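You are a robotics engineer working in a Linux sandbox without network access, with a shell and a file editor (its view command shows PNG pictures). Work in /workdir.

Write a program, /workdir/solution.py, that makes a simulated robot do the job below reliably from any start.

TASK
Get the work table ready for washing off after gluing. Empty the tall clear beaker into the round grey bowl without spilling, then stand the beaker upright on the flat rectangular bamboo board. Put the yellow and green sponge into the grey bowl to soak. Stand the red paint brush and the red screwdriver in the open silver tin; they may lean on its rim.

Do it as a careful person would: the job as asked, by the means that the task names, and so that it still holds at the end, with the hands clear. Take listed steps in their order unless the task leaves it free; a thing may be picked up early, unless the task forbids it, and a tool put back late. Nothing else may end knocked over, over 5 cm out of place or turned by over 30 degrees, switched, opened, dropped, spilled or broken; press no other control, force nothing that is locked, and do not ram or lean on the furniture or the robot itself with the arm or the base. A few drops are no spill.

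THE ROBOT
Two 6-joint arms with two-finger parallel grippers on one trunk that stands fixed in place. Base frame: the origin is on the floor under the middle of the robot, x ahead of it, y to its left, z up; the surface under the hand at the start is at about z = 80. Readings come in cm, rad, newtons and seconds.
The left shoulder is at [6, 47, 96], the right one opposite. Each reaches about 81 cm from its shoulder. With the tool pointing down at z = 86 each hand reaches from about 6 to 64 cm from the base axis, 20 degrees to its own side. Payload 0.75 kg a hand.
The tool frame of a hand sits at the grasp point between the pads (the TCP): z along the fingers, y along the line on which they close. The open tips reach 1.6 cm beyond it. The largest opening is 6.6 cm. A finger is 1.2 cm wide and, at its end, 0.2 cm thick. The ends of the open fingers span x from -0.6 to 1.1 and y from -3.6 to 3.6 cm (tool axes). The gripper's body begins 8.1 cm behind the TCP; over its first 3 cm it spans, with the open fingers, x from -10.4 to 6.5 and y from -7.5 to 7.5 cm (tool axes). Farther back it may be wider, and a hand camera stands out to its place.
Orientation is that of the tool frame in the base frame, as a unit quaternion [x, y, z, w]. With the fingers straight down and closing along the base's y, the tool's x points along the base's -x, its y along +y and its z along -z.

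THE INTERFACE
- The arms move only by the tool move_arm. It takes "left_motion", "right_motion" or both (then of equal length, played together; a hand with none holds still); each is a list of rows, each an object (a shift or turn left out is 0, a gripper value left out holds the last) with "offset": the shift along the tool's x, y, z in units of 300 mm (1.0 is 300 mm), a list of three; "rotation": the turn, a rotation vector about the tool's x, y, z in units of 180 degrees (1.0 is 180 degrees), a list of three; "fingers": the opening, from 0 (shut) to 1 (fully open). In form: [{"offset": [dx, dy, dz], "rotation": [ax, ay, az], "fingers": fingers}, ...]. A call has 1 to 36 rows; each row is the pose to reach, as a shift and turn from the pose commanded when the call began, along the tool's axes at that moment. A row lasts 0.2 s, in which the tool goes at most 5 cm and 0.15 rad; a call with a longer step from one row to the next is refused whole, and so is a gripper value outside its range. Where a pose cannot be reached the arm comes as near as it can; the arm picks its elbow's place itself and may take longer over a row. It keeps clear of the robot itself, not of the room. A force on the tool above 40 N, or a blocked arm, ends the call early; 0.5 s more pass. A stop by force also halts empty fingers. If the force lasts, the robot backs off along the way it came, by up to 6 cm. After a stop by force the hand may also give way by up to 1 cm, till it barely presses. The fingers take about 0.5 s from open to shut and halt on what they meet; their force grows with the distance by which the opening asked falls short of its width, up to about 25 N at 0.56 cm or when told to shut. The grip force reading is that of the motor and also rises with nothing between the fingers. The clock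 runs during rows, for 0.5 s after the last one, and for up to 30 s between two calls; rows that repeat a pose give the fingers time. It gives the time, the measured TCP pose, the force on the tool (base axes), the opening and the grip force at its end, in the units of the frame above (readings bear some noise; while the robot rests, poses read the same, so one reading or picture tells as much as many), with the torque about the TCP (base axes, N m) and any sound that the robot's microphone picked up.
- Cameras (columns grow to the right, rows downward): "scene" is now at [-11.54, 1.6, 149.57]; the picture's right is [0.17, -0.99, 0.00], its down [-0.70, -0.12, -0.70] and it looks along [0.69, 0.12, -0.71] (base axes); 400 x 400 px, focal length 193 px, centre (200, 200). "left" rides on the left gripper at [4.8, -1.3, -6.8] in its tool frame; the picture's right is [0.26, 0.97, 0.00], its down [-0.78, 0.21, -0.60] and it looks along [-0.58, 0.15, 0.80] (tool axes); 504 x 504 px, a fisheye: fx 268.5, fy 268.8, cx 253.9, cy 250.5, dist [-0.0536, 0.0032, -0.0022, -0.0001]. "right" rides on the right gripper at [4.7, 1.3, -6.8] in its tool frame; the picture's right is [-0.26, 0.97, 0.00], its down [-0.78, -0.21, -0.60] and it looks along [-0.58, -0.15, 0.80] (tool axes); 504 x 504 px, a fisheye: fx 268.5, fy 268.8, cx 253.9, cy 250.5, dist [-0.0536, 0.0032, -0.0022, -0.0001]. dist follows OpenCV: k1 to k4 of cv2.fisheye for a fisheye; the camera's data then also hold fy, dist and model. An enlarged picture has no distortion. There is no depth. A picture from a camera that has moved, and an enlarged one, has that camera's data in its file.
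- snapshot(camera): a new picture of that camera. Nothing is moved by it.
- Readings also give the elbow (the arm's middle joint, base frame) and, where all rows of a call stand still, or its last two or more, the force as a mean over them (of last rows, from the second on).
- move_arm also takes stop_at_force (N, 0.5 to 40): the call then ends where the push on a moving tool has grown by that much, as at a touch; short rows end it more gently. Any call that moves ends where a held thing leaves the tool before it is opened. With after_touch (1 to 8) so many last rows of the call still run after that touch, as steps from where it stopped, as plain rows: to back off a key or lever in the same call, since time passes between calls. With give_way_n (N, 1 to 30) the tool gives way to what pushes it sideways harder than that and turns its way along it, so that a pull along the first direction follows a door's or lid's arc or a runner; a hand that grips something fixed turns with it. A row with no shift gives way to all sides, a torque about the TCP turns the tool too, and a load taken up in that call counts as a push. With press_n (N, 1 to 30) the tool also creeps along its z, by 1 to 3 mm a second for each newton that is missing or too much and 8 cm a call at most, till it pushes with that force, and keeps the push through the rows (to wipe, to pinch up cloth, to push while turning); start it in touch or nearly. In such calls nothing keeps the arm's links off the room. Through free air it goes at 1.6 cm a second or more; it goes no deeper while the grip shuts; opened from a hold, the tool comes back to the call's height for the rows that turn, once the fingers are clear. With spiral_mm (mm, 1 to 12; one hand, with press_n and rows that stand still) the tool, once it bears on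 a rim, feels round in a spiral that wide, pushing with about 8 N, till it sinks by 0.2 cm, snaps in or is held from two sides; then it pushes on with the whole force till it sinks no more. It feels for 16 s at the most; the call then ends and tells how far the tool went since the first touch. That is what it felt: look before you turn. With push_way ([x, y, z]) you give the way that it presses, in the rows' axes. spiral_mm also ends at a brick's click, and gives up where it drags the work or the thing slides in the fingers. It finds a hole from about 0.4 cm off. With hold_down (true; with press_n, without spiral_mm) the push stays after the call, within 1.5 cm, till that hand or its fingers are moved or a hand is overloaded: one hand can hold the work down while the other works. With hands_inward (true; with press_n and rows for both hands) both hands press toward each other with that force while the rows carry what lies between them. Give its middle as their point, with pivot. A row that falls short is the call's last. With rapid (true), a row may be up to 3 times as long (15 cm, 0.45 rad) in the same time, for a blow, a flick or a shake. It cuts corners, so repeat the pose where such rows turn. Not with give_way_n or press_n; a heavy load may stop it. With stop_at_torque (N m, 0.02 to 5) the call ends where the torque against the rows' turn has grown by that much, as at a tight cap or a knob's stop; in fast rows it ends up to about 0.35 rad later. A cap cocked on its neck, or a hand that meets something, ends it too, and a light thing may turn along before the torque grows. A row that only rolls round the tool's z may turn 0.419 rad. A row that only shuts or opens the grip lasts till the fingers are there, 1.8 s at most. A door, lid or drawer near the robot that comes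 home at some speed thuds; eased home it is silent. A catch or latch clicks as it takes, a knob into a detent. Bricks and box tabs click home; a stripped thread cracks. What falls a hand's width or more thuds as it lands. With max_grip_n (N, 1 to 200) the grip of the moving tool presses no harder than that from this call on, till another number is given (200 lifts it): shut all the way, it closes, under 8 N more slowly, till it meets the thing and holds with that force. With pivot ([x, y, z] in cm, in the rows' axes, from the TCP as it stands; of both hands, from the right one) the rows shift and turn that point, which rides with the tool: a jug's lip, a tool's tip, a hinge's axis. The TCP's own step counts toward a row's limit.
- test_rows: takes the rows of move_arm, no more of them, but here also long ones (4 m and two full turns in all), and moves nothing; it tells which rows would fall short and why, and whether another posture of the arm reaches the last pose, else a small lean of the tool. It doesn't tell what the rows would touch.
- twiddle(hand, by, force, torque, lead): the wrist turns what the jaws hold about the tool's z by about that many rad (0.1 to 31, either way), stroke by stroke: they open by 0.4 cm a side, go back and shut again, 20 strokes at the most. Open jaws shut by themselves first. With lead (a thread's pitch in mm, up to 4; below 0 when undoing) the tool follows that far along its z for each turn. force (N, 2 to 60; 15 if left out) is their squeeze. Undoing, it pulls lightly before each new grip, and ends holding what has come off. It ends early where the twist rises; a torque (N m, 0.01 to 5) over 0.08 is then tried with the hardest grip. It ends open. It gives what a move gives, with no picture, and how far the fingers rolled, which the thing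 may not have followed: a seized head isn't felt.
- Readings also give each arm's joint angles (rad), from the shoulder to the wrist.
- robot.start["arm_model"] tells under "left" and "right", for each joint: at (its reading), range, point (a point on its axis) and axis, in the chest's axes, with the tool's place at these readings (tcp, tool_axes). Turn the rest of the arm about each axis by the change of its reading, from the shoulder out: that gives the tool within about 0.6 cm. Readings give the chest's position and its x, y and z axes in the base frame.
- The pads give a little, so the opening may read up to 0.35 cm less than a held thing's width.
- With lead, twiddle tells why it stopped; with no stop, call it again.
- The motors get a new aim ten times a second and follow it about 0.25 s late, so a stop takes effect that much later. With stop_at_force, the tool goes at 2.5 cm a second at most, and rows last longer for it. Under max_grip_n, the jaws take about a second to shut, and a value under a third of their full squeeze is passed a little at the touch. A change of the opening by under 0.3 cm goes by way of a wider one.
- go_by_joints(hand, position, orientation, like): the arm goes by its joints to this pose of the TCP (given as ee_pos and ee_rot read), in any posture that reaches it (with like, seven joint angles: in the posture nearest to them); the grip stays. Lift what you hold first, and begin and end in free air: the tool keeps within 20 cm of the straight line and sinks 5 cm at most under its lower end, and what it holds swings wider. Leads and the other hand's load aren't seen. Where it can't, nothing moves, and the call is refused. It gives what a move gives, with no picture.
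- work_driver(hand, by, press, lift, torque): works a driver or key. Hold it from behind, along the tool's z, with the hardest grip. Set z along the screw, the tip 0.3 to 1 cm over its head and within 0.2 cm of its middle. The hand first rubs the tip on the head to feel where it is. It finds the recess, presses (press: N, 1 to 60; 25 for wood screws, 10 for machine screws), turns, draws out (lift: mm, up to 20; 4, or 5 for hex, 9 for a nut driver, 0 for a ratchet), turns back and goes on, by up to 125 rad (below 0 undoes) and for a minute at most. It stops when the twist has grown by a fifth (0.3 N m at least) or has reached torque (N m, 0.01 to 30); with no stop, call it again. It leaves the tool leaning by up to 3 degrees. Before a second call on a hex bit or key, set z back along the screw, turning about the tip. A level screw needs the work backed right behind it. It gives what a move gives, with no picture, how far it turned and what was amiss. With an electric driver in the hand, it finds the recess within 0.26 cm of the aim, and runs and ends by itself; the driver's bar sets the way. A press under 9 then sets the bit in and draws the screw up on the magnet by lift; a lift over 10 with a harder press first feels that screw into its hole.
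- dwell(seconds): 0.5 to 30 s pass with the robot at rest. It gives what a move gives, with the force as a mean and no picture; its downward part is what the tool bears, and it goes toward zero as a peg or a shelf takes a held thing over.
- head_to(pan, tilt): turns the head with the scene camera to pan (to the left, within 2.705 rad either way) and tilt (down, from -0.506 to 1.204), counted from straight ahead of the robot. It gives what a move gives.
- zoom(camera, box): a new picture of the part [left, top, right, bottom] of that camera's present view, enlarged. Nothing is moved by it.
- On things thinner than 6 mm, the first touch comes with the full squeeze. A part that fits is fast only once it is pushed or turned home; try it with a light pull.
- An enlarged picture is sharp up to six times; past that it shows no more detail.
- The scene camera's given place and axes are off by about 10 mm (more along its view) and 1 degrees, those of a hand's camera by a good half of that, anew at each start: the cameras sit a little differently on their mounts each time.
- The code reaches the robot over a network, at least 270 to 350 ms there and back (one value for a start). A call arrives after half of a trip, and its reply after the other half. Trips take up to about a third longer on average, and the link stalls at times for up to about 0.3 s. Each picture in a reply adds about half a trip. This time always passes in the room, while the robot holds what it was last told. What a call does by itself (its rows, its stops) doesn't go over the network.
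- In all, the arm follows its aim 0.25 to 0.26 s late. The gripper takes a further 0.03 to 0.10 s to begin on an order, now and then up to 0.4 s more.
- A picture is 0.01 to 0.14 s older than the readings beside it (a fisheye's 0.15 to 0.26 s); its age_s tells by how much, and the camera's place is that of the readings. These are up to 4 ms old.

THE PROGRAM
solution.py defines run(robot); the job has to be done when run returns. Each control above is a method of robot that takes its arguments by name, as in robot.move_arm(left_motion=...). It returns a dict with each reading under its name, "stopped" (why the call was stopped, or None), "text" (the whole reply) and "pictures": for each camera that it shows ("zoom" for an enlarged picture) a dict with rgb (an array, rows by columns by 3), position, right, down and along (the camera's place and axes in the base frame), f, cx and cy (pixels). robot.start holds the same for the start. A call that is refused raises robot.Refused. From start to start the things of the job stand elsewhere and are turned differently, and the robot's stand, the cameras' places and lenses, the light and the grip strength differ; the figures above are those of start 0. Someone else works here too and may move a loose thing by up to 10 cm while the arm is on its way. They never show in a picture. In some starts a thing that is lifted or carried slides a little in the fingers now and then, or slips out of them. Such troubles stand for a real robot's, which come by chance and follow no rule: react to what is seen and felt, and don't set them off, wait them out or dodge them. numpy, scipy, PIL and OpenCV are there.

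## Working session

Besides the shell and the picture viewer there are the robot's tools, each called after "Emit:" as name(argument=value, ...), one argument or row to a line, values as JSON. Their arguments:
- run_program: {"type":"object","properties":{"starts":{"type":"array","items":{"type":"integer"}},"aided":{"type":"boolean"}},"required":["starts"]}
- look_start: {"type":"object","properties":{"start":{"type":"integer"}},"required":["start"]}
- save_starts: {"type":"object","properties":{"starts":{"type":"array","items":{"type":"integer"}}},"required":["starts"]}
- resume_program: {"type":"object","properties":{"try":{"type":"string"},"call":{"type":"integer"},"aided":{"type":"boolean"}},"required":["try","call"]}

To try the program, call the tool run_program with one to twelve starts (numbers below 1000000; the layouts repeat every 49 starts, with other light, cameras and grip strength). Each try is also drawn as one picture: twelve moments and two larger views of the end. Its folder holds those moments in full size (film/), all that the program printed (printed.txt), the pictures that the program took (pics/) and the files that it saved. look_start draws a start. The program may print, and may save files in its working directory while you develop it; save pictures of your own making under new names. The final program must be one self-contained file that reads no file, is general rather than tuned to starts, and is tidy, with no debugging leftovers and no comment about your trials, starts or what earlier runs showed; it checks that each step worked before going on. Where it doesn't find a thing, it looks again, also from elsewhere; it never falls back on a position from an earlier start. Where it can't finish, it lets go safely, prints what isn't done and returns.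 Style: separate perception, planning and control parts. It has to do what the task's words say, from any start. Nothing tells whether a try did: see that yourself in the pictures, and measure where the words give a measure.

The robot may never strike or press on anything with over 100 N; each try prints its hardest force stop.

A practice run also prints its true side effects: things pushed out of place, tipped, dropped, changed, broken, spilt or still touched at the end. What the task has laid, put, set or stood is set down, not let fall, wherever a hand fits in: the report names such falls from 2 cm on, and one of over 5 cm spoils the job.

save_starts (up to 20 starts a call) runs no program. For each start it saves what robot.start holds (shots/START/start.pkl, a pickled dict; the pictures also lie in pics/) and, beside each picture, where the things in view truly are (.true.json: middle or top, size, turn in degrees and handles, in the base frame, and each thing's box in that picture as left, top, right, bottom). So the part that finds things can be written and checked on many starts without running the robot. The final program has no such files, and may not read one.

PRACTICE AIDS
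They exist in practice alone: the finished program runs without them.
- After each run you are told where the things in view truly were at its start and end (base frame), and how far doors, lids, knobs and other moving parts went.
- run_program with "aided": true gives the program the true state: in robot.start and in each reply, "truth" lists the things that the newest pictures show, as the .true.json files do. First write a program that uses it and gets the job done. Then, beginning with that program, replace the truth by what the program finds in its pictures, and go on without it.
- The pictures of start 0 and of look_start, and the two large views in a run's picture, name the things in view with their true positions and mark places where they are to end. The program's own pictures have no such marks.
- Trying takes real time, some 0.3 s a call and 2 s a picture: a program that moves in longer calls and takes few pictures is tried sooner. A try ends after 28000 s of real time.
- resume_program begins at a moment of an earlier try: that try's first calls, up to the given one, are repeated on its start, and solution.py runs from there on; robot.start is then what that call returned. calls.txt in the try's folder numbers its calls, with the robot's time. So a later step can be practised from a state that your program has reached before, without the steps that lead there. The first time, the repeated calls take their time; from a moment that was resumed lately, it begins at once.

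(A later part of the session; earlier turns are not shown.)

View /workdir/pics/a.png

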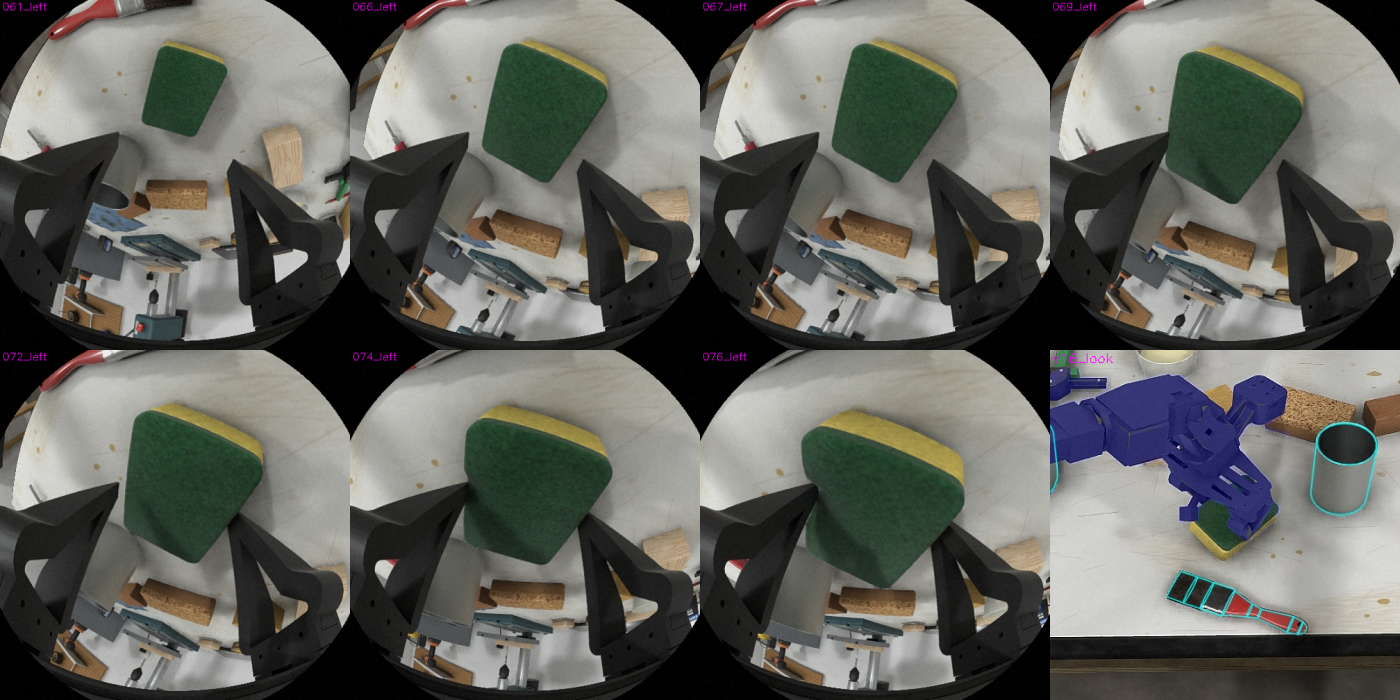

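```bash
cd /workdir && ls && wc -l src/* dev/* && cat build.sh && cat src/a_geometry.py src/b_models.py
```

```text
__pycache__
build.sh
ctx.sh
dev
lay.py
lay2.py
mont.py
pics
runs
shots
solution.py
src
start0
tr.sh
    74 src/a_geometry.py
   192 src/b_models.py
   162 src/c_camera.py
   179 src/d_find.py
    84 src/e_scene.py
   142 src/e_z_eyes.py
   316 src/f_plan.py
   155 src/g_control.py
   304 src/h_job.py
    52 dev/arm2.py
    48 dev/base.py
    49 dev/cal.py
    10 dev/data.py
    20 dev/e1.py
    29 dev/e2.py
    23 dev/e3.py
    35 dev/e4.py
    41 dev/e5.py
    14 dev/e6.py
    12 dev/exp_anchor.py
    12 dev/exp_sponge.py
    43 dev/handerr.py
    45 dev/joint.py
    23 dev/kin.py
    17 dev/lib.py
     8 dev/only_sponge.py
     2 dev/only_tools.py
     9 dev/sub.py
    10 dev/t1.py
    18 dev/t2.py
    34 dev/t3.py
    32 dev/t4.py
    35 dev/t5.py
    18 dev/t6.py
     7 dev/t7.py
    10 dev/t8.py
    13 dev/t9.py
    69 dev/trace.py
    53 dev/vis.py
  2399 total
#!/bin/sh
cd /workdir; cat src/*.py > solution.py; [ "$1" = final ] || cat dev/trace.py $1 >> solution.py; python3 -m py_compile solution.py && wc -l solution.py
"""Clear the gluing table: empty the beaker, soak the sponge, stand the two tools in the tin.

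Lengths are in cm, angles in rad, places in the robot's base frame.
Parts: geometry and models, perception, planning, control, and the job itself.
"""
import time
from dataclasses import dataclass, field, replace
from itertools import combinations, product

import cv2
import numpy as np
from scipy.optimize import least_squares
from scipy.spatial.transform import Rotation

# ======================================================================================
# Geometry and models
# ======================================================================================

TABLE = 80.0
DEG = np.pi / 180
UP = np.array([0.0, 0.0, 1.0])


class Trouble(Exception):
    """A step did not go as planned; the message tells what was seen or felt."""


def unit(v):
    v = np.asarray(v, float)
    return v / (np.linalg.norm(v, axis=-1, keepdims=True) + 1e-12)


def heading(angle):
    return np.array([np.cos(angle), np.sin(angle), 0.0])


def bearing(v):
    return float(np.arctan2(v[1], v[0]))


def wrap(angle, period=2 * np.pi):
    return (angle + period / 2) % period - period / 2


def at_height(point, z):
    return np.array([point[0], point[1], z], float)


def rot_x(a):
    c, s = np.cos(a), np.sin(a)
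    return np.array([[1, 0, 0], [0, c, -s], [0, s, c]])


def rot_y(a):
    c, s = np.cos(a), np.sin(a)
    return np.array([[c, 0, s], [0, 1, 0], [-s, 0, c]])


def rot_z(a):
    c, s = np.cos(a), np.sin(a)
    return np.array([[c, -s, 0], [s, c, 0], [0, 0, 1]])


def tipped(toward, angle):
    """The turn that tips an upright thing's top by an angle toward a compass direction."""
    return rot_z(toward) @ rot_y(angle) @ rot_z(-toward)


def turn_of(vector):
    return cv2.Rodrigues(np.asarray(vector, float))[0]


def vector_of(turn):
    return cv2.Rodrigues(np.ascontiguousarray(turn))[0].ravel()


def drum(low, low_radius, high, high_radius):
    """Corners of an upright cone section."""
    spokes = np.array([heading(a) for a in np.arange(0, 360, 15) * DEG])
    return np.vstack([spokes * r + UP * z for z, r in
                      zip(np.linspace(low, high, 4), np.linspace(low_radius, high_radius, 4))])


def slab(length, width, low, high, bevel):
    """Corners of a flat block with cut corners."""
    x, y = length / 2, width / 2
    quarter = [(x, 0), (x, y - bevel), (x - bevel, y), (x / 2, y), (0, y)]
    return np.array([(i * u, j * v, z) for (u, v), i, j, z in product(quarter, (-1, 1), (-1, 1), (low, high))])


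def shank(colour, *sections):
    """Convex pieces of a long part, from its sections (place along it, half width, half height)."""
    angles = np.arange(22.5, 360, 45) * DEG
    rings = [np.column_stack([np.full(8, x), 1.08 * w * np.cos(angles), 1.08 * h * np.sin(angles)])
             for x, w, h in sections]
    return [(colour, np.vstack(pair)) for pair in zip(rings, rings[1:])]


@dataclass
class Model:
    """A kind of thing about its middle: size, convex parts by colour, and the ways it can lie."""
    size: tuple
    parts: list
    period: float = 0.0             # the turn after which it looks the same; 0 if it is round
    foot_radius: float = 0.0        # of open vessels only
    rolls: tuple = (0.0,)
    least_match: float = 0.6


BEAKER, BOWL, BOARD, SPONGE = "beaker", "bowl", "board", "sponge"
BRUSH, DRIVER, TIN = "paint brush", "screwdriver", "tin"

MODELS = {
    BOWL: Model((14.4, 14.4, 6.0), [("slate", drum(-3, 6.3, 3, 7.15))], foot_radius=6.1),
    BOARD: Model((20.0, 14.0, 1.9), [("bamboo", slab(20, 14, -0.6, 0.95, 0.1))], np.pi),
    TIN: Model((7.3, 7.3, 8.5), [("dark", drum(4.25, 3.5, 4.25, 3.5)), ("steel", drum(-4.25, 3.6, 4.1, 3.6))],
               foot_radius=3.6, least_match=0.76),
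    SPONGE: Model((9.0, 6.0, 3.2), [("green", slab(9, 6, 0.9, 1.6, 0.5)), ("yellow", slab(9, 6, -1.6, 0.9, 0.5))],
                  np.pi, rolls=(0.0, np.pi, np.pi / 2, -np.pi / 2)),
    BRUSH: Model((16.5, 3.8, 1.2),
                 shank("red", (-8.25, 0.35, 0.3), (-7.6, 0.8, 0.45), (-6.4, 1.0, 0.5), (-2.6, 0.55, 0.4),
                       (-1.4, 0.8, 0.45), (1.25, 1.7, 0.55))
                 + shank(None, (1.3, 1.85, 0.6), (3.9, 1.85, 0.6))
                 + shank("dark", (4.0, 1.85, 0.5), (6.1, 1.9, 0.45), (8.2, 1.9, 0.3)), 2 * np.pi),
    DRIVER: Model((13.5, 2.3, 2.2),
                  shank("pink", (-6.75, 0.8, 0.8), (-6.2, 1.1, 1.1), (-1.2, 1.12, 1.12), (1.25, 0.9, 0.9))
                  + shank("thin", (1.5, 0.35, 0.35), (4.1, 0.27, 0.27), (6.7, 0.25, 0.25)), 2 * np.pi),
    BEAKER: Model((9.0, 9.0, 12.0), [("water", drum(-4.9, 3.7, -3.15, 3.8)), (None, drum(-6, 3.75, 6, 4.5))],
                  foot_radius=3.75),
}


@dataclass
class Thing:
    """A thing with its pose, in the base frame or, while it is held, in the hand's."""
    name: str
    middle: np.ndarray
    axes: np.ndarray

    @classmethod
    def lying(cls, name, place, yaw=0.0, roll=0.0, on=TABLE):
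        axes = rot_z(yaw) @ rot_x(roll)
        return cls(name, at_height(place, on + np.abs(axes[2]) @ MODELS[name].size / 2), axes)

    @property
    def model(self):
        return MODELS[self.name]

    @property
    def half(self):
        return np.array(self.model.size) / 2

    @property
    def top(self):
        return self.middle[2] + np.abs(self.axes[2]) @ self.half

    @property
    def yaw(self):
        return bearing(self.axes[:, 0])

    def place(self, points):
        return self.middle + np.asarray(points) @ self.axes.T

    def skin(self):
        return self.place(np.vstack([corners for _, corners in self.model.parts]))

    def nudged(self, shift=(0, 0, 0), turn=(0, 0, 0)):
        return Thing(self.name, self.middle + shift, turn_of(turn) @ self.axes)

    def in_hand(self, tcp, axes):
        return Thing(self.name, axes.T @ (self.middle - tcp), axes.T @ self.axes)

    def in_room(self, tcp, axes):
        return Thing(self.name, tcp + axes @ self.middle, axes @ self.axes)

    def apart_from(self, other):
        """How far its farthest point lies from where it does in another pose on the table."""
        turn = abs(wrap(self.yaw - other.yaw, self.model.period)) if self.model.period else 0.0
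        return np.linalg.norm(self.middle - other.middle) + turn * self.half[0]

    def distance(self, points):
        """Distance of points from a vessel's wall, or from the box round any other thing."""
        local, half = (points - self.middle) @ self.axes, self.half
        if self.model.foot_radius:
            foot = np.array([self.model.foot_radius, -half[2]])
            wall = half[1:] - foot
            section = np.stack([np.hypot(local[..., 0], local[..., 1]), local[..., 2]], -1) - foot
            along = np.clip(section @ wall / (wall @ wall), 0, 1)
            return np.linalg.norm(section - along[..., None] * wall, axis=-1)
        beyond = np.abs(local) - half
        return np.linalg.norm(np.maximum(beyond, 0), axis=-1) + np.minimum(beyond.max(-1), 0)


class ArmModel:
    """Kinematics and bulk of one arm; `q` are its six joint angles."""
    UPPER, FORE, HAND, BEND = 30.594, 30.0, 19.98, 0.1974
    EASY, REACH = 55.0, 59.0        # spans from shoulder to wrist; beyond EASY, friction reads as a high force
    OPEN, TIP = 6.6, 1.6
    LIMITS = np.array([[-1.9, 1.9], [-1.6, 1.2], [0.3, 3.0], [-1.5, 1.5], [-1.75, 2.15], [-3.0, 3.0]])

    def __init__(self, side):
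        self.side = side
        self.mirror = 1 if side == "left" else -1
        self.shoulder = np.array([6.0, 47.0 * self.mirror, 96.0])
        self.signs = np.array([-self.mirror, 1, 1, -self.mirror, 1, -self.mirror])

    def chain(self, q):
        """Elbow, wrist, TCP and the tool's axes."""
        q = q * self.signs
        swing = rot_z(q[0])
        forearm = swing @ rot_y(q[1] + q[2])
        axes = forearm @ rot_z(q[3]) @ rot_y(q[4]) @ rot_z(q[5])
        elbow = self.shoulder + self.UPPER * swing @ rot_y(q[1] + self.BEND)[:, 2]
        wrist = elbow + self.FORE * forearm[:, 2]
        return elbow, wrist, wrist + self.HAND * axes[:, 2], axes

    def pose(self, q):
        return self.chain(q)[2:]

    def joints(self, tcp, axes):
        """The elbow-up posture with an unflipped wrist for a pose, or None."""
        wrist = tcp - self.HAND * axes[:, 2] - self.shoulder
        span = np.linalg.norm(wrist)
        if not 15 < span < self.REACH + 0.6:
            return None
        swing, slope = bearing(wrist), np.arccos(wrist[2] / span)
        upper = slope - np.arccos((self.UPPER ** 2 + span ** 2 - self.FORE ** 2) / (2 * self.UPPER * span))
        fore = slope + np.arccos((self.FORE ** 2 + span ** 2 - self.UPPER ** 2) / (2 * self.FORE * span))
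        rest = (rot_z(swing) @ rot_y(fore)).T @ axes
        twist = wrap(bearing(rest[:, 2]), np.pi) if abs(rest[1, 2]) > 1e-7 else 0.0
        rest = rot_z(-twist) @ rest
        q = self.signs * [swing, upper - self.BEND, fore - upper + self.BEND, twist,
                          np.arctan2(rest[0, 2], rest[2, 2]), np.arctan2(rest[1, 0], rest[1, 1])]
        return q if ((q > self.LIMITS[:, 0]) & (q < self.LIMITS[:, 1])).all() else None

    def span(self, tcp, axes):
        return np.linalg.norm(tcp - self.HAND * axes[:, 2] - self.shoulder)

    def drawn_in(self, tcp, axes, span=0.0):
        """The TCP, moved level toward the shoulder till the arm's span is this one or an easy one."""
        wrist = tcp - self.HAND * axes[:, 2] - self.shoulder
        level, span = at_height(wrist, 0), np.clip(span, self.EASY, self.REACH + 0.5)
        return tcp - max(np.linalg.norm(level) - np.sqrt(max(span ** 2 - wrist[2] ** 2, 0)), 0) * unit(level)

    def shifted(self, tcp, axes, offset, turn):
        """A pose moved, swinging along with the arm, and turned about the fingertips."""
        swung = rot_z(bearing(tcp + offset - self.shoulder) - bearing(tcp - self.shoulder)) @ axes
        turned = turn_of(turn) @ swung
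        return tcp + offset + self.TIP * (swung - turned)[:, 2], turned

    def in_plane(self, tcp, pitch=0.0, roll=0.0):
        """Tool axes with the fingers in the arm's plane, raised outward by `pitch` from straight down."""
        return rot_z(bearing(tcp - self.shoulder)) @ rot_y(np.pi - pitch) @ rot_z(roll)

    def balls(self, q, width):
        """Middles and radii of balls that cover the arm; the first ten are the fingers'."""
        elbow, wrist, tcp, axes = self.chain(q)
        finger = [(0.25, 0.3, 1.1, 0.5), (0.25, 0.55, -0.2, 0.8), (0.3, 0.85, -1.8, 1.2),
                  (0.4, 1.15, -3.8, 1.7), (0.5, 1.4, -6.3, 2.4)]
        hand = [(x, s * (width / 2 + y), z, r) for (x, y, z, r), s in product(finger, (-1, 1))]
        hand += [(x, y, -9.6, 2.0) for x, y in product((-1.6, 1.6), (-6, -3, 0, 3, 6))]
        hand += [(5.2, -1.5 * self.mirror, -7.6, 1.9), (-5.5, 0, -12, 3), (-9.2, 0, -12.2, 3.2), (0, 0, -14, 4.2)]
        hand = np.array(hand)
        links = np.vstack([np.linspace(wrist, elbow, 9), np.linspace(elbow, self.shoulder, 9)[1:5]])
        return (np.vstack([tcp + hand[:, :3] @ axes.T, links]),
                np.concatenate([hand[:, 3], np.full(len(links), 4.2)]))
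```

```bash
cd /workdir && cat src/f_plan.py
```

```text
# ======================================================================================
# Planning
# ======================================================================================

@dataclass
class Plan:
    """Postures that lead from free air to where the hand acts."""
    arm: ArmModel
    postures: list
    cost: float
    load: Thing                     # in the hand's frame
    width: float                    # of the open fingers
    cant: np.ndarray = None         # the hand's turn while it works its fingers past the sponge's edges

    @property
    def goal(self):
        return self.arm.pose(self.postures[-1])

    def above(self, height):
        """The postures down to this height above the goal."""
        return [q for q in self.postures if self.arm.pose(q)[0][2] > self.goal[0][2] + height - 0.01]


SHUT = {BEAKER: 0.3, SPONGE: 4.0, BRUSH: 2.0, DRIVER: 2.1}
GAPE = {BEAKER: 4.0, SPONGE: 6.6, BRUSH: 4.4, DRIVER: 4.8}
HOVER = {BEAKER: 5.0, SPONGE: 4.2, BRUSH: 3.5, DRIVER: 3.8}
POUR = ((40, 17.0), (50, 14.5), (60, 12.5), (70, 11.0), (80, 10.3), (90, 10.3), (100, 10.8), (110, 12.0))
NUDGE = 0.65                        # the hand starts this far to one side of the sponge and ends as far to the other


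def cheapest(options, work_out, enough=6, seconds=8.0):
    """The cheapest plan that `work_out` makes of the options, each of which begins with its least cost."""
    plans, deadline = [], time.process_time() + seconds
    for option in sorted(options, key=lambda option: option[0]):
        if len(plans) >= enough or any(plan.cost <= option[0] for plan in plans) or time.process_time() > deadline:
            break
        plan = work_out(*option[1:])
        if plan:
            plans.append(replace(plan, cost=plan.cost + option[0]))
    return min(plans, key=lambda plan: plan.cost, default=None)


def stepped(arm, start, end, shift, turn):
    """Postures from one to the next, so close that the tool moves and turns by no more than given."""
    poses = [arm.pose(q) for q in np.linspace(start, end, 7)]
    count = 6 * max(max(np.linalg.norm(a[0] - b[0]) / shift, np.linalg.norm(vector_of(a[1].T @ b[1])) / turn)
                    for a, b in zip(poses, poses[1:]))
    return list(np.linspace(start, end, max(int(np.ceil(count - 0.05)), 1) + 1)[1:])


def rim_grips(beaker):
    """Ways to pinch the beaker's rim, as cost, TCP, tool axes and load."""
    for yaw, side, lean in product(np.arange(0, 360, 15) * DEG, (-1, 1), (0, 10, -10, 20, -20, 30, -30)):
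        axes = rot_z(yaw) @ rot_y(np.pi - lean * DEG)
        tcp = at_height(beaker.middle + side * 4.35 * axes[:, 1], beaker.top - 1.7)
        yield abs(lean) / 8, tcp, axes, beaker.in_hand(tcp, axes)


def flat_grips(thing):
    """Ways to grip a lying thing across its length, as cost, TCP, tool axes and load."""
    if thing.name == SPONGE:
        spots, turns, depth = (0, 1.3, -1.3, 2.2, -2.2), (0, 180), thing.top - 2.5
    else:
        spots, turns, depth = (-4.8,), (0, 10, -10), TABLE + 0.1
    tips = np.array(list(product((-0.6, 1.1), np.array([-0.5, 0.5]) * GAPE[thing.name], [ArmModel.TIP])))
    for spot, turn, lean, cant in product(spots, turns, range(-42, 43, 6), (0, 6, -6, 12, -12)):
        square = rot_z(np.pi * (turn != 180)) @ rot_y(np.pi - lean * DEG)
        askew = wrap(turn * DEG, np.pi)
        axes = rot_z(thing.yaw + askew) @ rot_x(cant * DEG) @ square
        point = thing.place([spot, 0, 0])
        tcp = at_height(point - axes @ [0.25, 0, 0.8], depth - (tips @ axes[2]).min())
        held = (rot_z(thing.yaw) @ square).T @ thing.axes
        load = Thing(thing.name, axes.T @ (point - tcp) * [1, 0, 1] - held[:, 0] * spot, held)
        yield abs(lean) / 10 + abs(cant) / 3 + abs(askew) * 5 + abs(spot - spots[0]) * 0.4, tcp, axes, load


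class Planner:
    """Finds grips, and ways to move them, that keep clear of what stands on the table."""

    def __init__(self, scene, arms):
        self.scene = scene
        self.arms = arms

    def clearance(self, arm, postures, width, load=None, spare=None, low=True):
        """The least gap to anything. Fingers and load may touch `spare` and, if `low`, the table."""
        balls = [arm.balls(q, width) for q in postures]
        middles, radii = np.array([middle for middle, _ in balls]), balls[0][1]
        working = np.arange(len(radii)) < 10
        if load is not None:
            skin = np.array([load.in_room(*arm.pose(q)).skin() for q in postures])
            middles = np.concatenate([middles, skin], axis=1)
            radii = np.append(radii, np.zeros(skin.shape[1]))
            working = np.append(working, np.ones(skin.shape[1], bool))
        gaps = np.where(working & low, np.inf, middles[..., 2] - self.scene.floor(middles))
        for name, thing in self.scene.things.items():
            if load is None or name != load.name:
                gaps = np.minimum(gaps, np.where(working & (name == spare), np.inf, thing.distance(middles)))
        return float((gaps - radii).min())

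    @staticmethod
    def column(arm, tcp, axes, straight, rise, slant=(0, 0, 0)):
        """Postures from `rise` above a pose down to it, the last `straight` cm in a line; or None."""
        heights = [*np.arange(rise, straight + 0.5, -2.0), *np.linspace(straight, 0, int(straight / 1.3) + 2)]
        span = max(arm.span(tcp, axes), arm.span(tcp + slant + straight * UP, axes))
        postures = []
        for height in heights[::-1]:
            point = tcp + height * UP + np.multiply(slant, min(height / straight, 1))
            postures.insert(0, arm.joints(arm.drawn_in(point, axes, span), axes))
            if postures[0] is None or span > arm.REACH:
                return None
        return postures

    def rated(self, arm, postures, load, gap, least=0.3):
        """A plan that costs the more the tighter it fits and the nearer the joints are to their stops."""
        if gap < least:
            return None
        strain = ramp(np.abs(postures).max(0)[[3, 5]], np.array([0.8, 2.85]), np.array([1.5, 3.0])).sum()
        stretch = max(arm.span(*arm.pose(min(postures, key=lambda q: q[2]))) - arm.EASY, 0) ** 2 / 2
        return Plan(arm, postures, 4 * ramp(gap, 2.2, 0) ** 2 + strain + stretch, load, GAPE[load.name])

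    def route(self, arm, start, end, width, load):
        """Postures that join two in free air, going no higher than it takes to pass everything."""
        def raised(q, height):
            tcp, axes = arm.pose(q)
            return arm.joints(arm.drawn_in(tcp + height * UP, axes, arm.span(tcp, axes)), axes) if height else q

        wanted = min(3.0, self.clearance(arm, [start, end], width, load, low=False) - 0.3)
        tried = []
        for first, last in sorted(product((0, 4, 8, 12, 18), repeat=2), key=sum):
            corners = [start, raised(start, first), raised(end, last), end]
            if all(q is not None for q in corners):
                way = [q for a, b in zip(corners, corners[1:]) for q in stepped(arm, a, b, 2.0, 0.15)]
                tried.append((self.clearance(arm, way, width, load, low=False), corners[1:]))
                if tried[-1][0] >= wanted:
                    break
        gap, corners = max(tried, key=lambda way: way[0])
        if gap < min(wanted, 1.0):
            raise Trouble("there is no free way for the arm")
        return corners

    def pick(self, thing, use):
        """The best grip, by either hand, for which `use(arm, load)` finds a plan too."""
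        def work_out(arm, tcp, axes, load):
            postures = self.column(arm, tcp, axes, HOVER[thing.name], 11.0)
            if postures is None:
                return None
            gap = min(self.clearance(arm, postures, GAPE[thing.name], spare=thing.name),
                      self.clearance(arm, postures[:-2], SHUT[thing.name], load) + 1.0)
            plan = self.rated(arm, postures, load, gap)
            if plan and thing.name == SPONGE:
                plan = self.with_cant(plan, gap)
            key = (arm.side, *load.middle.round(1), *load.axes[:, 0 if load.model.period else 2].round(2))
            if plan and key not in sequels:
                sequels[key] = use(arm, load)
            if not plan or not sequels[key]:
                return None
            roll = abs(postures[0][5] - sequels[key].postures[0][5])
            return replace(plan, cost=plan.cost + sequels[key].cost + 0.1 * roll)

        sequels = {}
        grips = rim_grips(thing) if thing.name == BEAKER else flat_grips(thing)
        return cheapest([(cost, arm, *grip) for (cost, *grip), arm in product(grips, self.arms)], work_out, 40)

    def with_cant(self, plan, gap):
        """A plan to grip the sponge, completed by the better side to cant the hand to; or None."""
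        arm, (tcp, axes) = plan.arm, plan.goal
        across, own = unit(at_height(axes[:, 1], 0)), np.arcsin(axes[2, 1])

        def work_out(angle):
            cant, side = np.cross(across, UP) * (angle - own), np.sign(angle) * NUDGE * across
            postures = [arm.joints(*arm.shifted(tcp, axes, aside * side + rise * UP, share * cant))
                        for aside, rise, share in ((-1, HOVER[SPONGE], 1), (-1, 2.5, 1), (0.7, 2.5, 1), (1, 0, 0))]
            if any(q is None for q in postures):
                return None
            room = self.clearance(arm, postures, ArmModel.OPEN, spare=SPONGE) + 0.3
            entry = self.rated(arm, plan.postures + postures, plan.load, min(gap, room))
            return entry and replace(plan, cost=entry.cost, cant=cant)

        return cheapest([((17 - abs(angle)) / 4, angle * DEG + own / 3) for angle in (17, -17, 12, -12)
                         if angle * own > -0.1], work_out)

    def pour(self, arm, load):
        """Tip the beaker toward the robot with its lip, opposite the fingers, low over the bowl."""
        side = np.sign(load.middle[1])
        lip = load.place(UP * load.half) + [0, side * load.half[0], 0]
        bowl = self.scene.things[BOWL].middle
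        aim = bowl + 1.6 * heading(bearing(bowl - arm.shoulder))

        def work_out(extra):
            postures = []
            for pitch, height in POUR:
                tcp, axes = self.hang(arm, lip, at_height(aim, TABLE + height + extra), pitch * DEG, -side * np.pi / 2)
                nearest = arm.drawn_in(tcp, axes)
                postures.append(arm.joints(nearest, axes))
                if postures[-1] is None or np.linalg.norm(nearest - tcp) > np.interp(pitch, (50, 60, 70), (30, 6, 3.5)):
                    return None
            return self.rated(arm, postures, load, self.clearance(arm, postures, SHUT[BEAKER], load, low=False), 1.0)

        return cheapest([(extra / 2, extra) for extra in (0, 1, 2, 3.5)], work_out)

    @staticmethod
    def hang(arm, point, place, pitch, roll):
        """The pose in the arm's plane that brings a point of the hand's frame to a place."""
        tcp = place
        for _ in range(4):
            tcp = place - arm.in_plane(tcp, pitch, roll) @ point
        return tcp, arm.in_plane(tcp, pitch, roll)

    def set_down(self, arm, load, poses, spare=None):
        """The best way to bring a load down to one of these poses, each given with its cost."""
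        def work_out(pose):
            axes = pose.axes @ load.axes.T
            postures = self.column(arm, pose.middle - axes @ load.middle, axes, 5.0, 11.0)
            if postures is None:
                return None
            gap = min(self.clearance(arm, postures, GAPE[load.name], spare=spare or load.name),
                      self.clearance(arm, postures, SHUT[load.name], load, spare) + 0.8)
            return self.rated(arm, postures, load, gap)

        return cheapest(poses, work_out, 12)

    def onto_board(self, arm, load):
        board = self.scene.things[BOARD]
        poses = []
        for x, y, roll in product((0, 2.5, -2.5, 4.5, -4.5), (0, 1.8, -1.8), np.arange(-150, 151, 15) * DEG):
            spot = board.place([x, y, 0])
            held = load.in_room(spot, arm.in_plane(spot, 0, roll - np.sign(load.middle[1]) * np.pi / 2))
            poses.append((abs(x) / 6 + abs(y) / 2 + abs(roll) / 4, Thing.lying(BEAKER, spot, held.yaw, on=board.top)))
        return self.set_down(arm, load, poses, BOARD)

    def pour_and_stand(self, arm, load):
        pour = self.pour(arm, load)
        stand = pour and self.onto_board(arm, load)
        return stand and replace(pour, cost=pour.cost + stand.cost)

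    def into_bowl(self, arm, load):
        bowl = self.scene.things[BOWL].middle
        held = load.in_room(bowl, arm.in_plane(bowl))
        poses = []
        for turn, slope in product(np.arange(-180, 180, 15) * DEG, np.array([0, 8, -8, 16, -16]) * DEG):
            flat = self.laid_flat(held, bowl, held.yaw + turn)
            pose = flat.nudged(turn=heading(flat.yaw + np.pi / 2) * slope)
            poses.append((abs(slope) * 5 + abs(turn) / 20, pose.nudged(UP * (TABLE + 0.6 - pose.skin()[:, 2].min()))))
        return self.set_down(arm, load, poses)

    @staticmethod
    def laid_flat(thing, place, yaw):
        """A thing laid on the table with the face up that is uppermost now."""
        roll = np.round(np.arctan2(thing.axes[2, 1], thing.axes[2, 2]) / (np.pi / 2)) * np.pi / 2
        return Thing.lying(thing.name, place, yaw, roll)

    def into_tin(self, arm, load):
        """Bring a tool's working end in through the middle of the tin and down to one side.

        The first tool is to lean away from the hand; the second goes where the first one's foot is.
        """
        tin = self.scene.things[TIN].middle
        tip, length = load.place([load.half[0], 0, 0]), load.axes[:, 0]
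        tools = [self.scene.things[name] for name, holder in self.scene.stowed.items() if holder == TIN]
        alone = Planner(self.scene.without(tools), self.arms)
        side, radius = (tools[0].yaw, 2.1) if tools else (bearing(arm.shoulder - tin), 1.2)

        def work_out(foot, lean, skew):
            pitch = np.pi / 2 - lean - np.arcsin(length[2])
            tcp, axes = self.hang(arm, tip, at_height(tin + foot, TABLE + 0.7), pitch, skew - bearing(length))
            postures = self.column(arm, tcp, axes, 9.0, 11.5, -0.7 * foot)
            if postures is None:
                return None
            gap = min(alone.clearance(arm, postures[-1:], GAPE[load.name], spare=load.name),
                      alone.clearance(arm, postures, SHUT[load.name], load))
            plan = self.rated(arm, postures, load, gap + 0.9, 1.1)
            return plan and replace(plan, cost=plan.cost + sum(self.crowding(plan, tool) for tool in tools))

        return cheapest([(abs(turn) / 45 + abs(lean - 10) / 12 + abs(skew) / 25,
                          radius * heading(side + turn * DEG), lean * DEG, skew * DEG)
                         for turn, lean, skew in product(range(-150, 181, 30), (10, 3, -6), (0, 9, -9))], work_out, 60)

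    @staticmethod
    def crowding(plan, tool):
        """The cost of the hand's coming near a tool that stands in the tin."""
        middles, radii = plan.arm.balls(plan.postures[-1], plan.width)
        return 4 * max(1.0 - (tool.distance(middles) - radii).min(), 0) ** 2

    def lookout(self, arm, point, facing):
        """A posture, well clear of everything, whose hand camera looks at a point from near a bearing."""
        def work_out(way, elevation, roll):
            axes = rot_z(way) @ rot_y(-np.pi / 2 - elevation) @ rot_z(roll) @ rot_y(8 * DEG)
            q = arm.joints(point + 36 * rot_z(way) @ rot_y(-elevation)[:, 0], axes)
            if q is None or q[0] < 0.1 or arm.chain(q)[1][0] > 52 or abs(q[4]) < 0.4:
                return None
            return self.clearance(arm, [q], ArmModel.OPEN, low=False) > 6 and Plan(arm, [q], abs(q[5]) / 20, None, 0)

        ways, rolls = np.arange(0, 360, 10) * DEG, np.arange(0, 360, 45) * DEG
        return cheapest([(abs(abs(wrap(way - facing)) - 0.7) + abs(elevation - 0.7), way, elevation, roll)
                         for way, elevation, roll in product(ways, (0.7, 0.9), rolls)], work_out, 10)

    def onto_table(self, arm, load, use=None):
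        """Lay a load on a bare patch of the table; with `use`, so that it can then be gripped for that."""
        poses = []
        for spot, turn in product(self.scene.bare_spots(), np.arange(-180, 180, 30) * DEG):
            held = load.in_room(spot, arm.in_plane(spot))
            pose = self.laid_flat(held, spot, held.yaw + turn)
            hand = pose.middle - pose.axes @ load.axes.T @ load.middle
            far = max(np.linalg.norm((hand - other.shoulder)[:2]) for other in (self.arms if use else [arm]))
            poses.append((max(far - 50, 0) / 5 + abs(turn) / 10, pose))

        def work_out(pose):
            plan = self.scene.has_room_for(pose) and self.set_down(arm, load, [(0, pose)])
            if plan and use:
                sequel = Planner(self.scene.supposing(pose), self.arms).pick(pose, use)
                return sequel and replace(plan, cost=plan.cost + sequel.cost)
            return plan

        return cheapest(poses, work_out, 3)
```

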